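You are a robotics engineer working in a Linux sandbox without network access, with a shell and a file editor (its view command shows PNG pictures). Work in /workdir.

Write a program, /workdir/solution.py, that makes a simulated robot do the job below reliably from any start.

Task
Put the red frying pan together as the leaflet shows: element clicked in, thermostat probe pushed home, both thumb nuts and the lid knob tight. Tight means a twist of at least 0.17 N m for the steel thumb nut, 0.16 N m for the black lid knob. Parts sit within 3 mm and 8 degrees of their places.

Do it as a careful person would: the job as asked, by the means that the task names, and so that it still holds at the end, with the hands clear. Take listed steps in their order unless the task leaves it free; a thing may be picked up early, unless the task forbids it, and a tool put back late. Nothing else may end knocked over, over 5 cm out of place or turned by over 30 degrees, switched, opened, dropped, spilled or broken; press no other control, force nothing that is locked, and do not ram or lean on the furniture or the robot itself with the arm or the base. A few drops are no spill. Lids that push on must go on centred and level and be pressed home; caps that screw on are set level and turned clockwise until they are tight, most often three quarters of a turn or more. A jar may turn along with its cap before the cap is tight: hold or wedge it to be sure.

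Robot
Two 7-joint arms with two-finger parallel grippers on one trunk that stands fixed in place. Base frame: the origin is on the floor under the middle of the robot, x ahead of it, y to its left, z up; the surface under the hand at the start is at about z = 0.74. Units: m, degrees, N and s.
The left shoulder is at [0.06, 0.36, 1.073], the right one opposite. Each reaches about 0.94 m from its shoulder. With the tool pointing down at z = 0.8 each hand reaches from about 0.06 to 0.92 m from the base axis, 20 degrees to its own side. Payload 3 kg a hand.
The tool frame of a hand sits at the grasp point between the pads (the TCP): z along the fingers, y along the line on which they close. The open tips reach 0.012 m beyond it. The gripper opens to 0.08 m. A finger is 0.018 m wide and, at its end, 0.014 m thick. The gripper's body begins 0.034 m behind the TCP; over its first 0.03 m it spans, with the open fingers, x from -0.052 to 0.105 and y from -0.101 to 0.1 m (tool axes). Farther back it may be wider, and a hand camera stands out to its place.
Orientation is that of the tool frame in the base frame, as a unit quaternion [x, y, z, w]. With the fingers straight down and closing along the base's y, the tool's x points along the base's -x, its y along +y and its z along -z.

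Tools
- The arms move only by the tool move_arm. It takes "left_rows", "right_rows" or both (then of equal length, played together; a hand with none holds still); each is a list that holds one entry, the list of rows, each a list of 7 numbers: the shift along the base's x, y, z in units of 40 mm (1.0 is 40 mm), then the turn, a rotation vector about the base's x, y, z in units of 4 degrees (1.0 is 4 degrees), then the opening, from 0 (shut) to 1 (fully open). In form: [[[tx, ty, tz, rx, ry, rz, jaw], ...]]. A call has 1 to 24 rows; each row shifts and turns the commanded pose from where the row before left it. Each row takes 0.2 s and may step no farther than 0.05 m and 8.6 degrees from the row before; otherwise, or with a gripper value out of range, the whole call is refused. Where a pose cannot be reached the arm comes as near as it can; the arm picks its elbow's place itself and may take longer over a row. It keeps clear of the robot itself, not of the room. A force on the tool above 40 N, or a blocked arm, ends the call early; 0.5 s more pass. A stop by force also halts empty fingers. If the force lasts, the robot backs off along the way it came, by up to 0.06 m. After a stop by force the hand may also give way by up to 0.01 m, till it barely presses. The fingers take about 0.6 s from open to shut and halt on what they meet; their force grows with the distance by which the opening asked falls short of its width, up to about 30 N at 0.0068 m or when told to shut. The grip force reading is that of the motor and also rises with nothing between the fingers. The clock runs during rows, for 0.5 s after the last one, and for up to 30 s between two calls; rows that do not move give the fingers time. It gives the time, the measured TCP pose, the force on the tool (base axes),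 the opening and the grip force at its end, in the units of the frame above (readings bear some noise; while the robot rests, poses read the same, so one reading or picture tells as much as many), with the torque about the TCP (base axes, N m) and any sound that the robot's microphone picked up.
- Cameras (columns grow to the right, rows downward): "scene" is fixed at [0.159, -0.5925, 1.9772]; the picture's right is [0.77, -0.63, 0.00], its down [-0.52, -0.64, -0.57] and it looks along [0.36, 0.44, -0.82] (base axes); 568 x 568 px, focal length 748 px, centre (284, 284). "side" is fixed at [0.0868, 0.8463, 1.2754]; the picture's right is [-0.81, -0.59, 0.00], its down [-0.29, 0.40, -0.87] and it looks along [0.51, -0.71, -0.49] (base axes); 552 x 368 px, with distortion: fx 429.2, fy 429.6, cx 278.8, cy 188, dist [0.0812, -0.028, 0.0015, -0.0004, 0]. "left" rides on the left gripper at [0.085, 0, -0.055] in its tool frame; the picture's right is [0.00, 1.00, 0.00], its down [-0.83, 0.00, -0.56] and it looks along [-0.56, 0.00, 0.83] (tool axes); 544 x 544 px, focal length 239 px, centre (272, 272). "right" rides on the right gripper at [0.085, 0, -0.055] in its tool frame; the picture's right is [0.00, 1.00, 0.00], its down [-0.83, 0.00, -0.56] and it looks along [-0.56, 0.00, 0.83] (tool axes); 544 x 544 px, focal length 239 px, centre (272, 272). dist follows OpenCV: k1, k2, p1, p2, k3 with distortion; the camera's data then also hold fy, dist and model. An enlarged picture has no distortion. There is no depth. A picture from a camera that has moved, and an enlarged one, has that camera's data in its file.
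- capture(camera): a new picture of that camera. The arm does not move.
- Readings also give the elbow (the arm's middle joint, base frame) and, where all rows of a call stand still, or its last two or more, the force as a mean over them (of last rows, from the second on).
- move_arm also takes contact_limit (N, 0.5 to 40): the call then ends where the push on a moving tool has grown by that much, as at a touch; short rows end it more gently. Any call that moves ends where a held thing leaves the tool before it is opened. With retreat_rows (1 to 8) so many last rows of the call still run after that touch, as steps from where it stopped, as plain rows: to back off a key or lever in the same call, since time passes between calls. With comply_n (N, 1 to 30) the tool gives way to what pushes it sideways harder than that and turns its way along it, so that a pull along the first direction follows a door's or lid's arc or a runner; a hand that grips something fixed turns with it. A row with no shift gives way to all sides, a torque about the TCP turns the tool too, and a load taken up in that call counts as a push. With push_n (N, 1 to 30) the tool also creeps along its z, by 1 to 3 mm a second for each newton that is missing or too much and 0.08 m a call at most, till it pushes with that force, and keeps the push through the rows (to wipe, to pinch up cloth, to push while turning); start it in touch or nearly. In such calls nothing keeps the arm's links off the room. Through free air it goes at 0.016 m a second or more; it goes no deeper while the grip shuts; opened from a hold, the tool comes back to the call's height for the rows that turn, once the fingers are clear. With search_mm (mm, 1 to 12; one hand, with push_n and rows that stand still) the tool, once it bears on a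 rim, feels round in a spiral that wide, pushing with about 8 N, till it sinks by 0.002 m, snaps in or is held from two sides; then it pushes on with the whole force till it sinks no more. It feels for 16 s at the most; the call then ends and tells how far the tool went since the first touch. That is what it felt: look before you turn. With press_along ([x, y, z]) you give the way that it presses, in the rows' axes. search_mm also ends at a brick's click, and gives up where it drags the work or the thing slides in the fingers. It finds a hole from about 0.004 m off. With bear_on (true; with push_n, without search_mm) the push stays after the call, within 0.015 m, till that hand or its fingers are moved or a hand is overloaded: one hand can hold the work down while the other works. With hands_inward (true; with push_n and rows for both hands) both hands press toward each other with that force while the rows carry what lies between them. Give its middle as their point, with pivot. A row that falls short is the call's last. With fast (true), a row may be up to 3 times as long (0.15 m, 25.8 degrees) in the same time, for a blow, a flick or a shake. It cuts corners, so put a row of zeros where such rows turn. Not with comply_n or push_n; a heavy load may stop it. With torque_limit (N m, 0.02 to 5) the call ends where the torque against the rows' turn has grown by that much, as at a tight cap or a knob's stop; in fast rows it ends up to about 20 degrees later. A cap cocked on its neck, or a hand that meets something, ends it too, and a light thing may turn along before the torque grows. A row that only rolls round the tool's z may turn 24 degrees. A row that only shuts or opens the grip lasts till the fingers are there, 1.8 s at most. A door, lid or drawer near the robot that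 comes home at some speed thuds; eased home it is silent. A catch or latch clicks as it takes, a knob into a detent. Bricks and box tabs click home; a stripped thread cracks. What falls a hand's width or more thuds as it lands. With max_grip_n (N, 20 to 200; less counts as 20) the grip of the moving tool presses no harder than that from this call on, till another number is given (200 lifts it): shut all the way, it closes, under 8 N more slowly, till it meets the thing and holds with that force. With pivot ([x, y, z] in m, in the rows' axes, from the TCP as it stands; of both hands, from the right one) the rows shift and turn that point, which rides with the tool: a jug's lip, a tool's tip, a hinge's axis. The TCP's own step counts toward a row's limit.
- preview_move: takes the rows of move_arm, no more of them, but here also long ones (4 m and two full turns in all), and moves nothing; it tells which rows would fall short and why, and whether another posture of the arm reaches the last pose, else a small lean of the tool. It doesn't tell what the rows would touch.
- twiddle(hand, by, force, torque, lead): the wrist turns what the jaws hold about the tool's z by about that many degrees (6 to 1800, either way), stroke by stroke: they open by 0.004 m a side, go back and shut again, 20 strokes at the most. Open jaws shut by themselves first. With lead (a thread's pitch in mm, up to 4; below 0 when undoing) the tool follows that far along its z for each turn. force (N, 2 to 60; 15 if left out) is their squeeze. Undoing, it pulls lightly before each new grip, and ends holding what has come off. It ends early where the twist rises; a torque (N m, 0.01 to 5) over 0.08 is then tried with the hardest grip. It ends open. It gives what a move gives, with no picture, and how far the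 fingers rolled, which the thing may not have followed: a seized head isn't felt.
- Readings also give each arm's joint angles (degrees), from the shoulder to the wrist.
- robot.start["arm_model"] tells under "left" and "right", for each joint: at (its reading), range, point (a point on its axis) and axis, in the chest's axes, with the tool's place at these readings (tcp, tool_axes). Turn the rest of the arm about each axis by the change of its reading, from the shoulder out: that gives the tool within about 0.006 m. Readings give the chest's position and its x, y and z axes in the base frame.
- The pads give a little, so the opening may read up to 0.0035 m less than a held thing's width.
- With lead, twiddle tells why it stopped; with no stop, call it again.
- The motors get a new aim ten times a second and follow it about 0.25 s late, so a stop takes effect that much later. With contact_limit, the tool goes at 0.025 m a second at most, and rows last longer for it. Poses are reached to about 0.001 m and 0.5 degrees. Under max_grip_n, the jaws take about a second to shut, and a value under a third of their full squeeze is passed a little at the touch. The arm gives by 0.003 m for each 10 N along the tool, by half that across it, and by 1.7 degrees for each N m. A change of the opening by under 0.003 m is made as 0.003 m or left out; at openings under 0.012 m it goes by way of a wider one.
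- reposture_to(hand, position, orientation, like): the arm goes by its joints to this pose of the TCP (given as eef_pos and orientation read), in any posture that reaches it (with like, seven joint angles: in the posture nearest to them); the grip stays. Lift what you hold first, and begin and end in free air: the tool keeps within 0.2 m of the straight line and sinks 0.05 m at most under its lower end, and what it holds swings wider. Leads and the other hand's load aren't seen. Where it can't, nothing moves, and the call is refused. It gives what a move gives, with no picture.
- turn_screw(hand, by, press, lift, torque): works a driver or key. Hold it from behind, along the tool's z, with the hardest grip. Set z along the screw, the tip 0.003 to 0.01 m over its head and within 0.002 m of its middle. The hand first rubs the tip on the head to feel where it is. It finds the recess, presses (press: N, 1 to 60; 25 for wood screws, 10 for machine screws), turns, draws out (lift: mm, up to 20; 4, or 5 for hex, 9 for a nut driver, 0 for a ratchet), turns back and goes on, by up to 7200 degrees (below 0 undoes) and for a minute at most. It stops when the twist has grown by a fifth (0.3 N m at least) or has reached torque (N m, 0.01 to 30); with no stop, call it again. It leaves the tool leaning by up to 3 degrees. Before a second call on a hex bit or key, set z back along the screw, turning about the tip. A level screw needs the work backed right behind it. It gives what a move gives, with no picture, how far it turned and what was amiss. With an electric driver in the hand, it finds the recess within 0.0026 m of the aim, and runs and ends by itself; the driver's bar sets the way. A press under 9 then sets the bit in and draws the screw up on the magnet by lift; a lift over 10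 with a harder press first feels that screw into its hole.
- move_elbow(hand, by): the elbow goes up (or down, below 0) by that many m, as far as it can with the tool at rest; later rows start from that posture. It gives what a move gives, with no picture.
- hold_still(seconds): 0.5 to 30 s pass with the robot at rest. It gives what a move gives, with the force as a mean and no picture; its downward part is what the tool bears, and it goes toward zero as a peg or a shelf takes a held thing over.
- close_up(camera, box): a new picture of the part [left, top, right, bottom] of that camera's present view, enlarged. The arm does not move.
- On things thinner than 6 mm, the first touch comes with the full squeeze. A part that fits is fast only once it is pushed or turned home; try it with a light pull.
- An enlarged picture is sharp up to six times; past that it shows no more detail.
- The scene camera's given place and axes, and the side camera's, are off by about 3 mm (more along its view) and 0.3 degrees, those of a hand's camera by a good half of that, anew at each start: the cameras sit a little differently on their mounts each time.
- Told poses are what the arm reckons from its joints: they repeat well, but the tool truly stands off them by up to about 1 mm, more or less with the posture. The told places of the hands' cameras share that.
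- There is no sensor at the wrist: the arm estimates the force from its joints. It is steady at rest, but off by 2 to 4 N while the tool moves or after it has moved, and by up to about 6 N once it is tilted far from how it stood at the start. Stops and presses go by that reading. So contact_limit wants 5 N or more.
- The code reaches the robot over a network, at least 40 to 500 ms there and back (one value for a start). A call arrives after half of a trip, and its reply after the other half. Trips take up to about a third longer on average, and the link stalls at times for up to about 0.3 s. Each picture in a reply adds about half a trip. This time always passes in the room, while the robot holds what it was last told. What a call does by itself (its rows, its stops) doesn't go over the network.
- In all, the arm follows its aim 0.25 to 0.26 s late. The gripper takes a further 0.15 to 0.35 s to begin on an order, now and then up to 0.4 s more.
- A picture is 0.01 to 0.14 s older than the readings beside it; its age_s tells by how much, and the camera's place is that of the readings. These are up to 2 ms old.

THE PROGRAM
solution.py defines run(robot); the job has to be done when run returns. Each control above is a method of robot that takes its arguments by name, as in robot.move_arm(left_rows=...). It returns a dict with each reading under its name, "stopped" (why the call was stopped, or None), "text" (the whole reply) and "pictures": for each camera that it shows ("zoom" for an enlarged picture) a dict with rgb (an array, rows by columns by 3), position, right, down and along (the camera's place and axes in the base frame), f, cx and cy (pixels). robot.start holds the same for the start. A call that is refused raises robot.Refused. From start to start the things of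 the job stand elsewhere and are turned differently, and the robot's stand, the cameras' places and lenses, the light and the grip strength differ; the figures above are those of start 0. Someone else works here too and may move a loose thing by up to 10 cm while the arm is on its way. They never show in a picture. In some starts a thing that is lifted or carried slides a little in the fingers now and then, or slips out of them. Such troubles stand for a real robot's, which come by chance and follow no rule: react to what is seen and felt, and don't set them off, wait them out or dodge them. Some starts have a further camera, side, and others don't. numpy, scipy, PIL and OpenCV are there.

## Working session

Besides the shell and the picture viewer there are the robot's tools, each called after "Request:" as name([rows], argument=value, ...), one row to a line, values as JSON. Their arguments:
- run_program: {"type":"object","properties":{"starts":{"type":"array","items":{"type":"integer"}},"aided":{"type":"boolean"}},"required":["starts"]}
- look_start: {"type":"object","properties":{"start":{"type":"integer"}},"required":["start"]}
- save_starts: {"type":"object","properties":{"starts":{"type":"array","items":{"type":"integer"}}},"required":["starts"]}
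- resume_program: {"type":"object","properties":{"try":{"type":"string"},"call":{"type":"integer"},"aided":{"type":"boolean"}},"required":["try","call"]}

Start 0 reads:
time_s: 0.0
left_eef_pos: [0.5006, 0.2121, 1.0486]
left_orientation: [0.001, 1.0, 0.0, 0.0]
left_ft_force: [0.0, 0.0, 0.0]
left_wrist_torque: [0.0, 0.0, 0.0]
left_grip_width: 0.08
left_finger_force: 0.2
left_joint angles: [12.4, -12.7, 6.0, 136.2, 1.6, 56.5, 17.2]
left_elbow: [0.0688, 0.349, 1.3991]
right_eef_pos: [0.5222, -0.2275, 1.0561]
right_orientation: [0.0, 1.0, 0.0, 0.0]
right_ft_force: [0.0, 0.0, 0.0]
right_wrist_torque: [0.0, 0.0, 0.0]
right_grip_width: 0.08
right_finger_force: 0.0
right_joint angles: [10.5, -10.4, 5.3, 132.7, 1.1, 57.7, 15.1]
right_elbow: [0.082, -0.348, 1.3991]
chest position: [0.0001, 0.0001, 1.0731]
chest axes: [[1.0, 0.0, 0.0], [0.0, 1.0, 0.0], [0.0, 0.0, 1.0]]
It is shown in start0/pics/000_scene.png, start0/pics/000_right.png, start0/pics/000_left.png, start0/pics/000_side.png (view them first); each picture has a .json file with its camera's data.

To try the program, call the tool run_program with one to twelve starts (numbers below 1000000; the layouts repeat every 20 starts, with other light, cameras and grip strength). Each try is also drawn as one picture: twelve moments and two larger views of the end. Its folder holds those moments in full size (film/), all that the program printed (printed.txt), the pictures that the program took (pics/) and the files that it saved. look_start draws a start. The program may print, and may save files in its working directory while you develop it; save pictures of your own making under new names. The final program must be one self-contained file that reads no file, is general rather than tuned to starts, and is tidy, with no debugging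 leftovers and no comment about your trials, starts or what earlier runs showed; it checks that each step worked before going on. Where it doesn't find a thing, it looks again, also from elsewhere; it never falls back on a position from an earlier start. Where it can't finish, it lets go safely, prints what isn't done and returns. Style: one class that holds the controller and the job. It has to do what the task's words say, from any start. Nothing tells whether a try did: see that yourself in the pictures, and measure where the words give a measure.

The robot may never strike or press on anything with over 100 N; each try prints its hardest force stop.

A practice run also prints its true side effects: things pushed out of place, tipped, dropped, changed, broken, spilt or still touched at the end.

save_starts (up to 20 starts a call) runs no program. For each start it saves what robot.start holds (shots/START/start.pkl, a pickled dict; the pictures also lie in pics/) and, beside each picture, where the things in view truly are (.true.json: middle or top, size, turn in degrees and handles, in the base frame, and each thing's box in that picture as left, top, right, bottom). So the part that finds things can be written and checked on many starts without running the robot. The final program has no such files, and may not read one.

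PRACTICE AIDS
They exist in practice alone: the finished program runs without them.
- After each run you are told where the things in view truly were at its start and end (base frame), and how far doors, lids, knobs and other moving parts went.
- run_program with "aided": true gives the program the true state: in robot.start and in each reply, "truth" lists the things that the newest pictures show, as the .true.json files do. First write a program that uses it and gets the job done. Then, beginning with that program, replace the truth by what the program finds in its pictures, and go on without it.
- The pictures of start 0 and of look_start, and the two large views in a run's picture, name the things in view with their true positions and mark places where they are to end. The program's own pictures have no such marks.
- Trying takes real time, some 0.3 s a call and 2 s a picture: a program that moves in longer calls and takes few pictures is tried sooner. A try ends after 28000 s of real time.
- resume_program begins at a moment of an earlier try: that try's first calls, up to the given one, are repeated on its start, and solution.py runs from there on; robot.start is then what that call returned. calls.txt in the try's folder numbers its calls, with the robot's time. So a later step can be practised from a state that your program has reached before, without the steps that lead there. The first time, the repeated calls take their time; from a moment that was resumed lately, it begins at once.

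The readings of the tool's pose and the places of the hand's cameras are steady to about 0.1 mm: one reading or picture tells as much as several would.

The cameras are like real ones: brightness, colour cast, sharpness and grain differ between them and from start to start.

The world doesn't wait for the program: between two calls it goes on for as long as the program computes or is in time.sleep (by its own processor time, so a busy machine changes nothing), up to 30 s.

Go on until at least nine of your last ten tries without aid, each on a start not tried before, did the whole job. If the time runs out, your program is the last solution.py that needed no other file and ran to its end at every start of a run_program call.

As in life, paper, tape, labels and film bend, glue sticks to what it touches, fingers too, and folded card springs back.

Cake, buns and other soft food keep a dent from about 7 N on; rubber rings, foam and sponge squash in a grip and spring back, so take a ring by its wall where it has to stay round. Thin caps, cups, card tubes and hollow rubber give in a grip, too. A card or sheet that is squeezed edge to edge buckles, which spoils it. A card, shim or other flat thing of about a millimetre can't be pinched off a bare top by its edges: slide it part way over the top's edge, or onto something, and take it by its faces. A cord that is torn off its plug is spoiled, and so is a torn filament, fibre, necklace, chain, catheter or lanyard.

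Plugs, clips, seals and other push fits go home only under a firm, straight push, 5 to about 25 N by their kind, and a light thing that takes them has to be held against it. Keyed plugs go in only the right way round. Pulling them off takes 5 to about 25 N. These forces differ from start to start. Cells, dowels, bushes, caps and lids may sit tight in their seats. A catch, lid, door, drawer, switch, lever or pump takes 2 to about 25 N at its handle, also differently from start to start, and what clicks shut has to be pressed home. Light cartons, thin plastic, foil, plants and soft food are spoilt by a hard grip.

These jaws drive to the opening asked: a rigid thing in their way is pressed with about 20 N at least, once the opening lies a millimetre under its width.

```bash
cd /workdir; ls -laR . | head -50; cat start0/pics/*.json; nproc; free -g
```

```text
.:
total 16
drwxr-xr-x  4 agent agent 4096 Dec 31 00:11 .
drwxr-xr-x 22 root  root  4096 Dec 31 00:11 ..
drwxr-xr-x  2 agent agent 4096 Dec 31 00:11 pics
drwxr-xr-x  3 agent agent 4096 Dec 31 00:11 start0

./pics:
total 8
drwxr-xr-x 2 agent agent 4096 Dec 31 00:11 .
drwxr-xr-x 4 agent agent 4096 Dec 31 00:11 ..

./start0:
total 12
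drwxr-xr-x 3 agent agent 4096 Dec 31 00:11 .
drwxr-xr-x 4 agent agent 4096 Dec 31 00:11 ..
drwxr-xr-x 2 agent agent 4096 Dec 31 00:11 pics

./start0/pics:
total 1596
drwxr-xr-x 2 agent agent   4096 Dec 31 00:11 .
drwxr-xr-x 3 agent agent   4096 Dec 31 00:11 ..
-rw-r--r-- 1 agent agent    195 Jan  1  1970 000_left.json
-rw-r--r-- 1 agent agent 430852 Jan  1  1970 000_left.png
-rw-r--r-- 1 agent agent    195 Jan  1  1970 000_right.json
-rw-r--r-- 1 agent agent 356569 Jan  1  1970 000_right.png
-rw-r--r-- 1 agent agent    196 Jan  1  1970 000_scene.json
-rw-r--r-- 1 agent agent 497390 Jan  1  1970 000_scene.png
-rw-r--r-- 1 agent agent    277 Jan  1  1970 000_side.json
-rw-r--r-- 1 agent agent 313551 Jan  1  1970 000_side.png
{"position": [0.4159, 0.2117, 1.1035], "right": [0.0035, 1.0, 0.0002], "down": [0.8269, -0.003, 0.5623], "along": [0.5623, -0.0018, -0.8269], "f": 239.4, "cx": 272.0, "cy": 272.0, "age_s": 0.042}{"position": [0.4371, -0.2274, 1.1118], "right": [0.0008, 1.0, -0.0006], "down": [0.827, -0.0003, 0.5622], "along": [0.5622, -0.0009, -0.827], "f": 239.4, "cx": 272.0, "cy": 272.0, "age_s": 0.04}{"position": [0.159, -0.5925, 1.9772], "right": [0.7742, -0.6329, 0.0], "down": [-0.5209, -0.6372, -0.568], "along": [0.3595, 0.4398, -0.823], "f": 747.6, "cx": 284.0, "cy": 284.0, "age_s": 0.048}{"position": [0.0868, 0.8463, 1.2754], "right": [-0.8106, -0.5856, 0.0], "down": [-0.2883, 0.3991, -0.8704], "along": [0.5097, -0.7056, -0.4924], "f": 429.2, "cx": 278.8, "cy": 188.0, "fy": 429.6, "dist": [0.0812, -0.028, 0.0015, -0.0004, 0], "model": "radial", "age_s": 0.034}2
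               total        used        free      shared  buff/cache   available
Mem:               3           0           3           0           0           3
Swap:              0           0           0
```

View /workdir/start0/pics/000_scene.png

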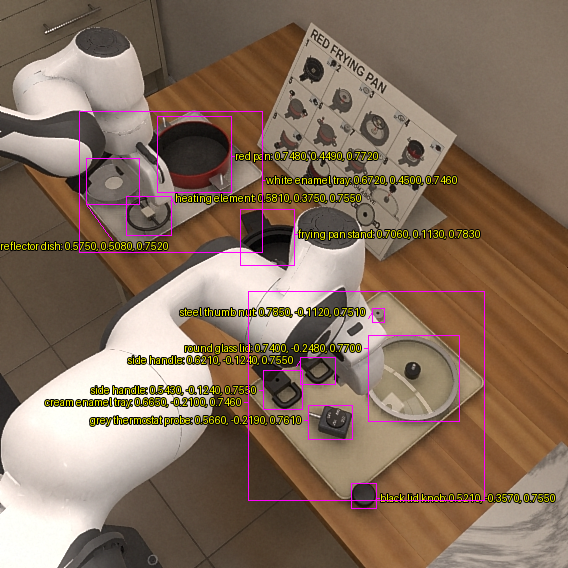

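View /workdir/start0/pics/000_right.png

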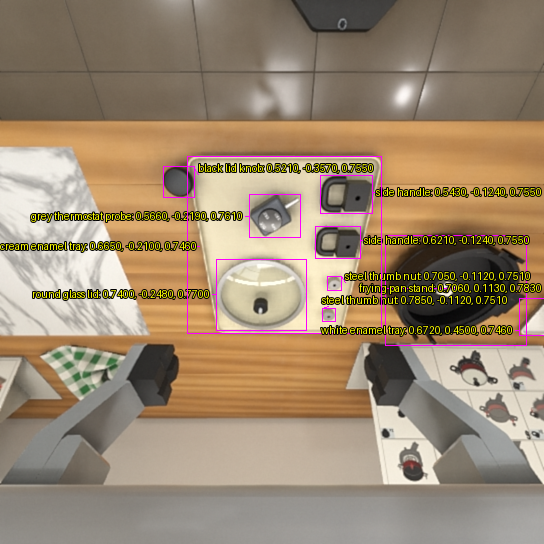

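View /workdir/start0/pics/000_left.png

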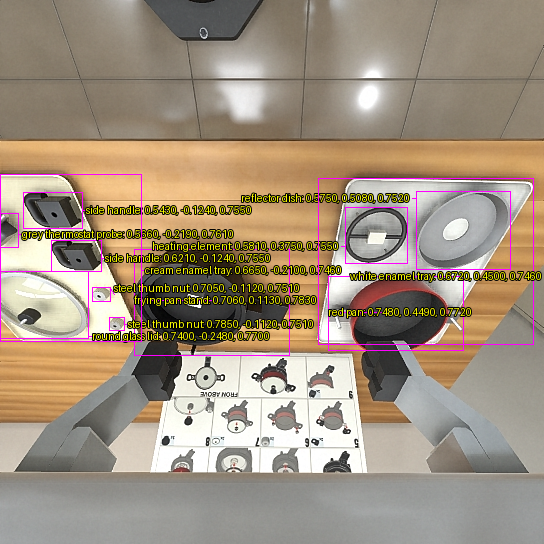

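View /workdir/start0/pics/000_side.png

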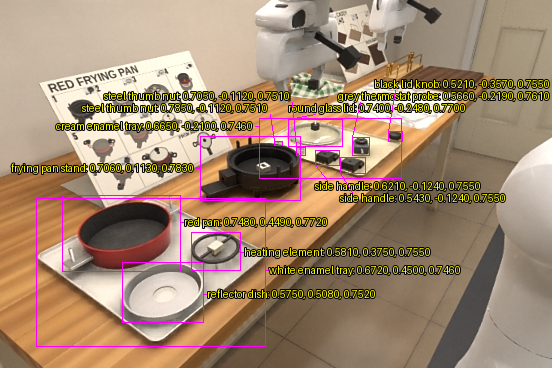

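Request:
save_starts(starts=[0,1,2,3,4,5,6,7,8,9,10,11,12,13,14,15,16,17,18,19])

```text
shots/0: start.pkl, pics/000_scene.true.json, pics/000_right.true.json, pics/000_left.true.json, pics/000_side.true.json
shots/1: start.pkl, pics/000_scene.true.json, pics/000_right.true.json, pics/000_left.true.json, pics/000_side.true.json
shots/2: start.pkl, pics/000_scene.true.json, pics/000_right.true.json, pics/000_left.true.json, pics/000_side.true.json
shots/3: start.pkl, pics/000_scene.true.json, pics/000_right.true.json, pics/000_left.true.json, pics/000_side.true.json
shots/4: start.pkl, pics/000_scene.true.json, pics/000_right.true.json, pics/000_left.true.json, pics/000_side.true.json
shots/5: start.pkl, pics/000_scene.true.json, pics/000_right.true.json, pics/000_left.true.json, pics/000_side.true.json
shots/6: start.pkl, pics/000_scene.true.json, pics/000_right.true.json, pics/000_left.true.json, pics/000_side.true.json
shots/7: start.pkl, pics/000_scene.true.json, pics/000_right.true.json, pics/000_left.true.json, pics/000_side.true.json
shots/8: start.pkl, pics/000_scene.true.json, pics/000_right.true.json, pics/000_left.true.json, pics/000_side.true.json
shots/9: start.pkl, pics/000_scene.true.json, pics/000_right.true.json, pics/000_left.true.json, pics/000_side.true.json
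shots/10: start.pkl, pics/000_scene.true.json, pics/000_right.true.json, pics/000_left.true.json, pics/000_side.true.json
shots/11: start.pkl, pics/000_scene.true.json, pics/000_right.true.json, pics/000_left.true.json, pics/000_side.true.json
shots/12: start.pkl, pics/000_scene.true.json, pics/000_right.true.json, pics/000_left.true.json, pics/000_side.true.json
shots/13: start.pkl, pics/000_scene.true.json, pics/000_right.true.json, pics/000_left.true.json, pics/000_side.true.json
shots/14: start.pkl, pics/000_scene.true.json, pics/000_right.true.json, pics/000_left.true.json, pics/000_side.true.json
shots/15: start.pkl, pics/000_scene.true.json, pics/000_right.true.json, pics/000_left.true.json, pics/000_side.true.json
shots/16: start.pkl, pics/000_scene.true.json, pics/000_right.true.json, pics/000_left.true.json, pics/000_side.true.json
shots/17: start.pkl, pics/000_scene.true.json, pics/000_right.true.json, pics/000_left.true.json, pics/000_side.true.json
shots/18: start.pkl, pics/000_scene.true.json, pics/000_right.true.json, pics/000_left.true.json, pics/000_side.true.json
shots/19: start.pkl, pics/000_scene.true.json, pics/000_right.true.json, pics/000_left.true.json, pics/000_side.true.json
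```

```bash
cd /workdir; cat > solution.py <<'E'
def run(robot):
    print({k:(v if k not in('pictures',) else list(v)) for k,v in robot.start.items()})
    r=robot.close_up(camera="scene", box=[250,10,470,230])
    print(r.keys()); print(r['text'])
    r=robot.close_up(camera="side", box=[0,50,240,210])
E
python3 -c "import cv2,scipy,numpy;print(cv2.__version__,scipy.__version__,numpy.__version__)"; python3 --version; pip list 2>/dev/null
```

```text
4.12.0 1.16.1 2.3.5
Python 3.13.15
```

Request:
run_program(starts=[0], aided=true)

```text
start 0: the program ran to its end; ended at 1 s after 2 calls; force stops 0; side effects: none; picture: runs/002_start0/film.png
truly, at the start (base frame, m): frying pan stand middle [0.706, 0.113, 0.783], turned 162.0 degrees; reflector dish middle [0.575, 0.508, 0.752], turned -91.0 degrees; red pan middle [0.748, 0.449, 0.772], turned -91.0 degrees; side handle middle [0.621, -0.124, 0.755], turned -90.0 degrees; side handle middle [0.543, -0.124, 0.755], turned -90.0 degrees; round glass lid middle [0.74, -0.248, 0.77], turned -90.0 degrees; grey thermostat probe middle [0.566, -0.219, 0.761], turned 32.0 degrees; heating element middle [0.581, 0.375, 0.755], turned -91.0 degrees; steel thumb nut middle [0.785, -0.112, 0.751], turned -90.0 degrees; steel thumb nut middle [0.705, -0.112, 0.751], turned -90.0 degrees; black lid knob middle [0.521, -0.357, 0.755], turned -134.0 degrees; cream enamel tray middle [0.665, -0.21, 0.746], turned -90.0 degrees; white enamel tray middle [0.672, 0.45, 0.746], turned -91.0 degrees
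truly, at the end (base frame, m): frying pan stand middle [0.706, 0.113, 0.783], turned 162.0 degrees; reflector dish middle [0.575, 0.508, 0.752], turned -91.0 degrees; red pan middle [0.748, 0.449, 0.772], turned -91.0 degrees; side handle middle [0.621, -0.124, 0.755], turned -90.0 degrees; side handle middle [0.543, -0.124, 0.755], turned -90.0 degrees; round glass lid middle [0.74, -0.248, 0.77], turned -90.0 degrees; grey thermostat probe middle [0.566, -0.219, 0.761], turned 32.0 degrees; heating element middle [0.581, 0.375, 0.755], turned -91.0 degrees; steel thumb nut middle [0.785, -0.112, 0.751], turned -90.0 degrees; steel thumb nut middle [0.705, -0.112, 0.751], turned -90.0 degrees; black lid knob middle [0.521, -0.357, 0.755], turned -134.0 degrees; cream enamel tray middle [0.665, -0.21, 0.746], turned -90.0 degrees; white enamel tray middle [0.672, 0.45, 0.746], turned -91.0 degrees
.099, 0.099, 0.023], 'yaw': -91.0, 'tilt': 0, 'foot_top_z': [0.744, 0.767]}, {'name': 'steel thumb nut', 'centre': [0.785, -0.112, 0.751], 'size': [0.025, 0.025, 0.014], 'yaw': -90.0, 'tilt': 0, 'foot_top_z': [0.744, 0.758]}, {'name': 'steel thumb nut', 'centre': [0.705, -0.112, 0.751], 'size': [0.025, 0.025, 0.014], 'yaw': -90.0, 'tilt': 0, 'foot_top_z': [0.744, 0.758]}, {'name': 'black lid knob', 'centre': [0.521, -0.357, 0.755], 'size': [0.04, 0.04, 0.03], 'yaw': -134.0, 'tilt': 0, 'foot_top_z': [0.74, 0.77]}, {'name': 'cream enamel tray', 'centre': [0.665, -0.21, 0.746], 'size': [0.27, 0.35, 0.012], 'yaw': -90.0, 'tilt': 0, 'foot_top_z': [0.74, 0.752]}, {'name': 'white enamel tray', 'centre': [0.672, 0.45, 0.746], 'size': [0.27, 0.35, 0.012], 'yaw': -91.0, 'tilt': 0, 'foot_top_z': [0.74, 0.752]}], 'pictures': ['scene', 'right', 'left', 'side'], 'arm_model': {'left': {'at':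 [12.37, -12.67, 5.99, 136.18, 1.56, 56.46, 17.22], 'range': [[-164.0, 164.0], [-99.0, 99.0], [-164.0, 164.0], [6.0, 174.0], [-164.0, 164.0], [-33.0, 179.0], [-209.0, 119.0]], 'point': [[0.06, 0.36, 0.0], [0.06, 0.36, 0.0], [-0.0077, 0.3748, 0.3083], [0.0687, 0.3493, 0.3263], [0.4169, 0.2382, 0.1827], [0.4169, 0.2382, 0.1827], [0.5009, 0.212, 0.0756]], 'axis': [[0.0, 0.0, -1.0], [0.2142, 0.9768, 0.0], [0.2142, -0.047, -0.9757], [0.3125, 0.9497, 0.0229], [-0.7953, 0.2484, 0.5529], [0.2982, 0.9545, 0.0001], [0.0005, -0.0003, 1.0]], 'slides': [False, False, False, False, False, False, False], 'tcp': [0.5008, 0.212, -0.0244], 'tool_axes': [[-1.0, 0.0022, 0.0005], [0.0022, 1.0, 0.0003], [-0.0005, 0.0003, -1.0]]}, 'right': {'at': [10.52, -10.39, 5.3, 132.65, 1.14, 57.72, 15.11], 'range': [[-164.0, 164.0], [-99.0, 99.0], [-164.0, 164.0], [6.0, 174.0], [-164.0, 164.0], [-33.0, 179.0], [-209.0, 119.0]], 'point': [[0.06, -0.36, 0.0], [0.06, -0.36, 0.0], [0.004, -0.3704, 0.3108], [0.082, -0.3482, 0.3256], [0.4375, -0.2503, 0.1901], [0.4375, -0.2503, 0.1901], [0.5224, -0.2274, 0.0831]], 'axis': [[0.0, 0.0, 1.0], [-0.1826, 0.9832, 0.0], [-0.1773, -0.0329, 0.9836], [-0.2712, 0.9624, -0.0167], [0.8159, 0.2207, -0.5344], [-0.261, 0.9653, 0.0002], [-0.0005, 0.0001, -1.0]], 'slides': [False, False, False, False, False, False, False], 'tcp': [0.5223, -0.2274, -0.0169], 'tool_axes': [[-1.0, -0.0002, 0.0005], [-0.0002, 1.0, 0.0001], [-0.0005, 0.0001, -1.0]]}}}
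dict_keys(['stopped', 'text', '2.58 times; it has an f, cx and cy of its own', 'truth', 'pictures'])
2.58 times; it has an f, cx and cy of its own
```

```bash
cd /workdir; ls -R runs/002_start0 | head -40; cat runs/002_start0/printed.txt | head -c 6000; cat shots/0/pics/000_scene.true.json
```

```text
runs/002_start0:
calls.txt
film
film.png
pics
printed.txt
solution.py

runs/002_start0/film:
00_0s.png
01_0s.png
02_0s.png
03_0s.png
04_0s.png
05_0s.png
06_1s.png
07_1s.png
08_1s.png
09_1s.png
10_1s.png
11_1s.png

runs/002_start0/pics:
000_left.json
000_left.png
000_right.json
000_right.png
000_scene.json
000_scene.png
000_side.json
000_side.png
001_zoom.json
001_zoom.png
002_zoom.json
002_zoom.png
{'stopped': None, 'text': 'time_s: 0.0\nleft_eef_pos: [0.5006, 0.2121, 1.0486]\nleft_orientation: [0.001, 1.0, 0.0, 0.0]\nleft_ft_force: [0.0, 0.0, 0.0]\nleft_wrist_torque: [0.0, 0.0, 0.0]\nleft_grip_width: 0.08\nleft_finger_force: 0.2\nleft_joint angles: [12.4, -12.7, 6.0, 136.2, 1.6, 56.5, 17.2]\nleft_elbow: [0.0688, 0.349, 1.3991]\nright_eef_pos: [0.5222, -0.2275, 1.0561]\nright_orientation: [0.0, 1.0, 0.0, 0.0]\nright_ft_force: [0.0, 0.0, 0.0]\nright_wrist_torque: [0.0, 0.0, 0.0]\nright_grip_width: 0.08\nright_finger_force: 0.0\nright_joint angles: [10.5, -10.4, 5.3, 132.7, 1.1, 57.7, 15.1]\nright_elbow: [0.082, -0.348, 1.3991]\nchest position: [0.0001, 0.0001, 1.0731]\nchest axes: [[1.0, 0.0, 0.0], [0.0, 1.0, 0.0], [0.0, 0.0, 1.0]]', 'time_s': 0.0, 'left_eef_pos': [0.5006, 0.2121, 1.0486], 'left_orientation': [0.001, 1.0, 0.0, 0.0], 'left_ft_force': [0.0, 0.0, 0.0], 'left_wrist_torque': [0.0, 0.0, 0.0], 'left_grip_width': 0.08, 'left_finger_force': 0.2, 'left_joint angles': [12.4, -12.7, 6.0, 136.2, 1.6, 56.5, 17.2], 'left_elbow': [0.0688, 0.349, 1.3991], 'right_eef_pos':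 [0.5222, -0.2275, 1.0561], 'right_orientation': [0.0, 1.0, 0.0, 0.0], 'right_ft_force': [0.0, 0.0, 0.0], 'right_wrist_torque': [0.0, 0.0, 0.0], 'right_grip_width': 0.08, 'right_finger_force': 0.0, 'right_joint angles': [10.5, -10.4, 5.3, 132.7, 1.1, 57.7, 15.1], 'right_elbow': [0.082, -0.348, 1.3991], 'chest position': [0.0001, 0.0001, 1.0731], 'chest axes': [[1.0, 0.0, 0.0], [0.0, 1.0, 0.0], [0.0, 0.0, 1.0]], 'truth': [{'name': 'frying pan stand', 'centre': [0.706, 0.113, 0.783], 'size': [0.188, 0.263, 0.085], 'yaw': 162.0, 'tilt': 0, 'foot_top_z': [0.74, 0.825]}, {'name': 'reflector dish', 'centre': [0.575, 0.508, 0.752], 'size': [0.133, 0.133, 0.017], 'yaw': -91.0, 'tilt': 0, 'foot_top_z': [0.744, 0.761]}, {'name': 'red pan', 'centre': [0.748, 0.449, 0.772], 'size': [0.25, 0.173, 0.056], 'yaw': -91.0, 'tilt': 0, 'foot_top_z': [0.744, 0.8]}, {'name': 'side handle', 'centre': [0.621, -0.124, 0.755], 'size': [0.07, 0.061, 0.026], 'yaw': -90.0, 'tilt': 0, 'foot_top_z': [0.742, 0.768]}, {'name': 'side handle', 'centre': [0.543, -0.124, 0.755], 'size': [0.07, 0.061, 0.026], 'yaw': -90.0, 'tilt': 0, 'foot_top_z': [0.742, 0.768]}, {'name': 'round glass lid', 'centre': [0.74, -0.248, 0.77], 'size': [0.175, 0.175, 0.052], 'yaw': -90.0, 'tilt': 0, 'foot_top_z': [0.744, 0.796]}, {'name': 'grey thermostat probe', 'centre': [0.566, -0.219, 0.761], 'size': [0.044, 0.075, 0.034], 'yaw': 32.0, 'tilt': 0, 'foot_top_z': [0.744, 0.778]}, {'name': 'heating element', 'centre': [0.581, 0.375, 0.755], 'size': [0.099, 0.099, 0.023], 'yaw': -91.0, 'tilt': 0, 'foot_top_z': [0.744, 0.767]}, {'name': 'steel thumb nut', 'centre': [0.785, -0.112, 0.751], 'size': [0.025, 0.025, 0.014], 'yaw': -90.0, 'tilt': 0, 'foot_top_z': [0.744, 0.758]}, {'name': 'steel thumb nut', 'centre': [0.705, -0.112, 0.751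], 'size': [0.025, 0.025, 0.014], 'yaw': -90.0, 'tilt': 0, 'foot_top_z': [0.744, 0.758]}, {'name': 'black lid knob', 'centre': [0.521, -0.357, 0.755], 'size': [0.04, 0.04, 0.03], 'yaw': -134.0, 'tilt': 0, 'foot_top_z': [0.74, 0.77]}, {'name': 'cream enamel tray', 'centre': [0.665, -0.21, 0.746], 'size': [0.27, 0.35, 0.012], 'yaw': -90.0, 'tilt': 0, 'foot_top_z': [0.74, 0.752]}, {'name': 'white enamel tray', 'centre': [0.672, 0.45, 0.746], 'size': [0.27, 0.35, 0.012], 'yaw': -91.0, 'tilt': 0, 'foot_top_z': [0.74, 0.752]}], 'pictures': ['scene', 'right', 'left', 'side'], 'arm_model': {'left': {'at': [12.37, -12.67, 5.99, 136.18, 1.56, 56.46, 17.22], 'range': [[-164.0, 164.0], [-99.0, 99.0], [-164.0, 164.0], [6.0, 174.0], [-164.0, 164.0], [-33.0, 179.0], [-209.0, 119.0]], 'point': [[0.06, 0.36, 0.0], [0.06, 0.36, 0.0], [-0.0077, 0.3748, 0.3083], [0.0687, 0.3493, 0.3263], [0.4169, 0.2382, 0.1827], [0.4169, 0.2382, 0.1827], [0.5009, 0.212, 0.0756]], 'axis': [[0.0, 0.0, -1.0], [0.2142, 0.9768, 0.0], [0.2142, -0.047, -0.9757], [0.3125, 0.9497, 0.0229], [-0.7953, 0.2484, 0.5529], [0.2982, 0.9545, 0.0001], [0.0005, -0.0003, 1.0]], 'slides': [False, False, False, False, False, False, False], 'tcp': [0.5008, 0.212, -0.0244], 'tool_axes': [[-1.0, 0.0022, 0.0005], [0.0022, 1.0, 0.0003], [-0.0005, 0.0003, -1.0]]}, 'right': {'at': [10.52, -10.39, 5.3, 132.65, 1.14, 57.72, 15.11], 'range': [[-164.0, 164.0], [-99.0, 99.0], [-164.0, 164.0], [6.0, 174.0], [-164.0, 164.0], [-33.0, 179.0], [-209.0, 119.0]], 'point': [[0.06, -0.36, 0.0], [0.06, -0.36, 0.0], [0.004, -0.3704, 0.3108], [0.082, -0.3482, 0.3256], [0.4375, -0.2503, 0.1901], [0.4375, -0.2503, 0.1901], [0.5224, -0.2274, 0.0831]], 'axis': [[0.0, 0.0, 1.0], [-0.1826, 0.9832, 0.0], [-0.1773, -0.0329, 0.9836], [-0.2712, 0.9624, -0.0167],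 [0.8159, 0.2207, -0.5344], [-0.261, 0.9653, 0.0002], [-0.0005, 0.0001, -1.0]], 'slides': [False, False, False, False, False, False, False], 'tcp': [0.5223, -0.2274, -0.0169], 'tool_axes': [[-1.0, -0.0002, 0.0005], [-0.0002, 1.0, 0.0001], [-0.0005, 0.0001, -1.0]]}}}
dict_keys(['stopped', 'text', '2.58 times; it has an f, cx and cy of its own', 'truth', 'pictures'])
2.58 times; it has an f, cx and cy of its own
{"time_s": 0.0, "things": [{"name": "frying pan stand", "centre": [0.706, 0.113, 0.783], "size": [0.188, 0.263, 0.085], "yaw": 162.0, "tilt": 0, "foot_top_z": [0.74, 0.825], "box": [240, 209, 294, 265]}, {"name": "reflector dish", "centre": [0.575, 0.508, 0.752], "size": [0.133, 0.133, 0.017], "yaw": -91.0, "tilt": 0, "foot_top_z": [0.744, 0.761], "box": [86, 158, 139, 204]}, {"name": "red pan", "centre": [0.748, 0.449, 0.772], "size": [0.25, 0.173, 0.056], "yaw": -91.0, "tilt": 0, "foot_top_z": [0.744, 0.8], "box": [157, 116, 231, 192]}, {"name": "side handle", "centre": [0.621, -0.124, 0.755], "size": [0.07, 0.061, 0.026], "yaw": -90.0, "tilt": 0, "foot_top_z": [0.742, 0.768], "box": [300, 357, 335, 384]}, {"name": "side handle", "centre": [0.543, -0.124, 0.755], "size": [0.07, 0.061, 0.026], "yaw": -90.0, "tilt": 0, "foot_top_z": [0.742, 0.768], "box": [263, 370, 302, 409]}, {"name": "round glass lid", "centre": [0.74, -0.248, 0.77], "size": [0.175, 0.175, 0.052], "yaw": -90.0, "tilt": 0, "foot_top_z": [0.744, 0.796], "box": [368, 335, 459, 421]}, {"name": "grey thermostat probe", "centre": [0.566, -0.219, 0.761], "size": [0.044, 0.075, 0.034], "yaw": 32.0, "tilt": 0, "foot_top_z": [0.744, 0.778], "box": [308, 405, 352, 439]}, {"name": "heating element", "centre": [0.581, 0.375, 0.755], "size": [0.099, 0.099, 0.023], "yaw": -91.0, "tilt": 0, "foot_top_z": [0.744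, 0.767], "box": [126, 196, 171, 235]}, {"name": "steel thumb nut", "centre": [0.785, -0.112, 0.751], "size": [0.025, 0.025, 0.014], "yaw": -90.0, "tilt": 0, "foot_top_z": [0.744, 0.758], "box": [372, 308, 384, 322]}, {"name": "steel thumb nut", "centre": [0.705, -0.112, 0.751], "size": [0.025, 0.025, 0.014], "yaw": -90.0, "tilt": 0, "foot_top_z": [0.744, 0.758]}, {"name": "black lid knob", "centre": [0.521, -0.357, 0.755], "size": [0.04, 0.04, 0.03], "yaw": -134.0, "tilt": 0, "foot_top_z": [0.74, 0.77], "box": [351, 483, 376, 508]}, {"name": "cream enamel tray", "centre": [0.665, -0.21, 0.746], "size": [0.27, 0.35, 0.012], "yaw": -90.0, "tilt": 0, "foot_top_z": [0.74, 0.752], "box": [248, 291, 484, 500]}, {"name": "white enamel tray", "centre": [0.672, 0.45, 0.746], "size": [0.27, 0.35, 0.012], "yaw": -91.0, "tilt": 0, "foot_top_z": [0.74, 0.752], "box": [79, 111, 262, 252]}]}
```

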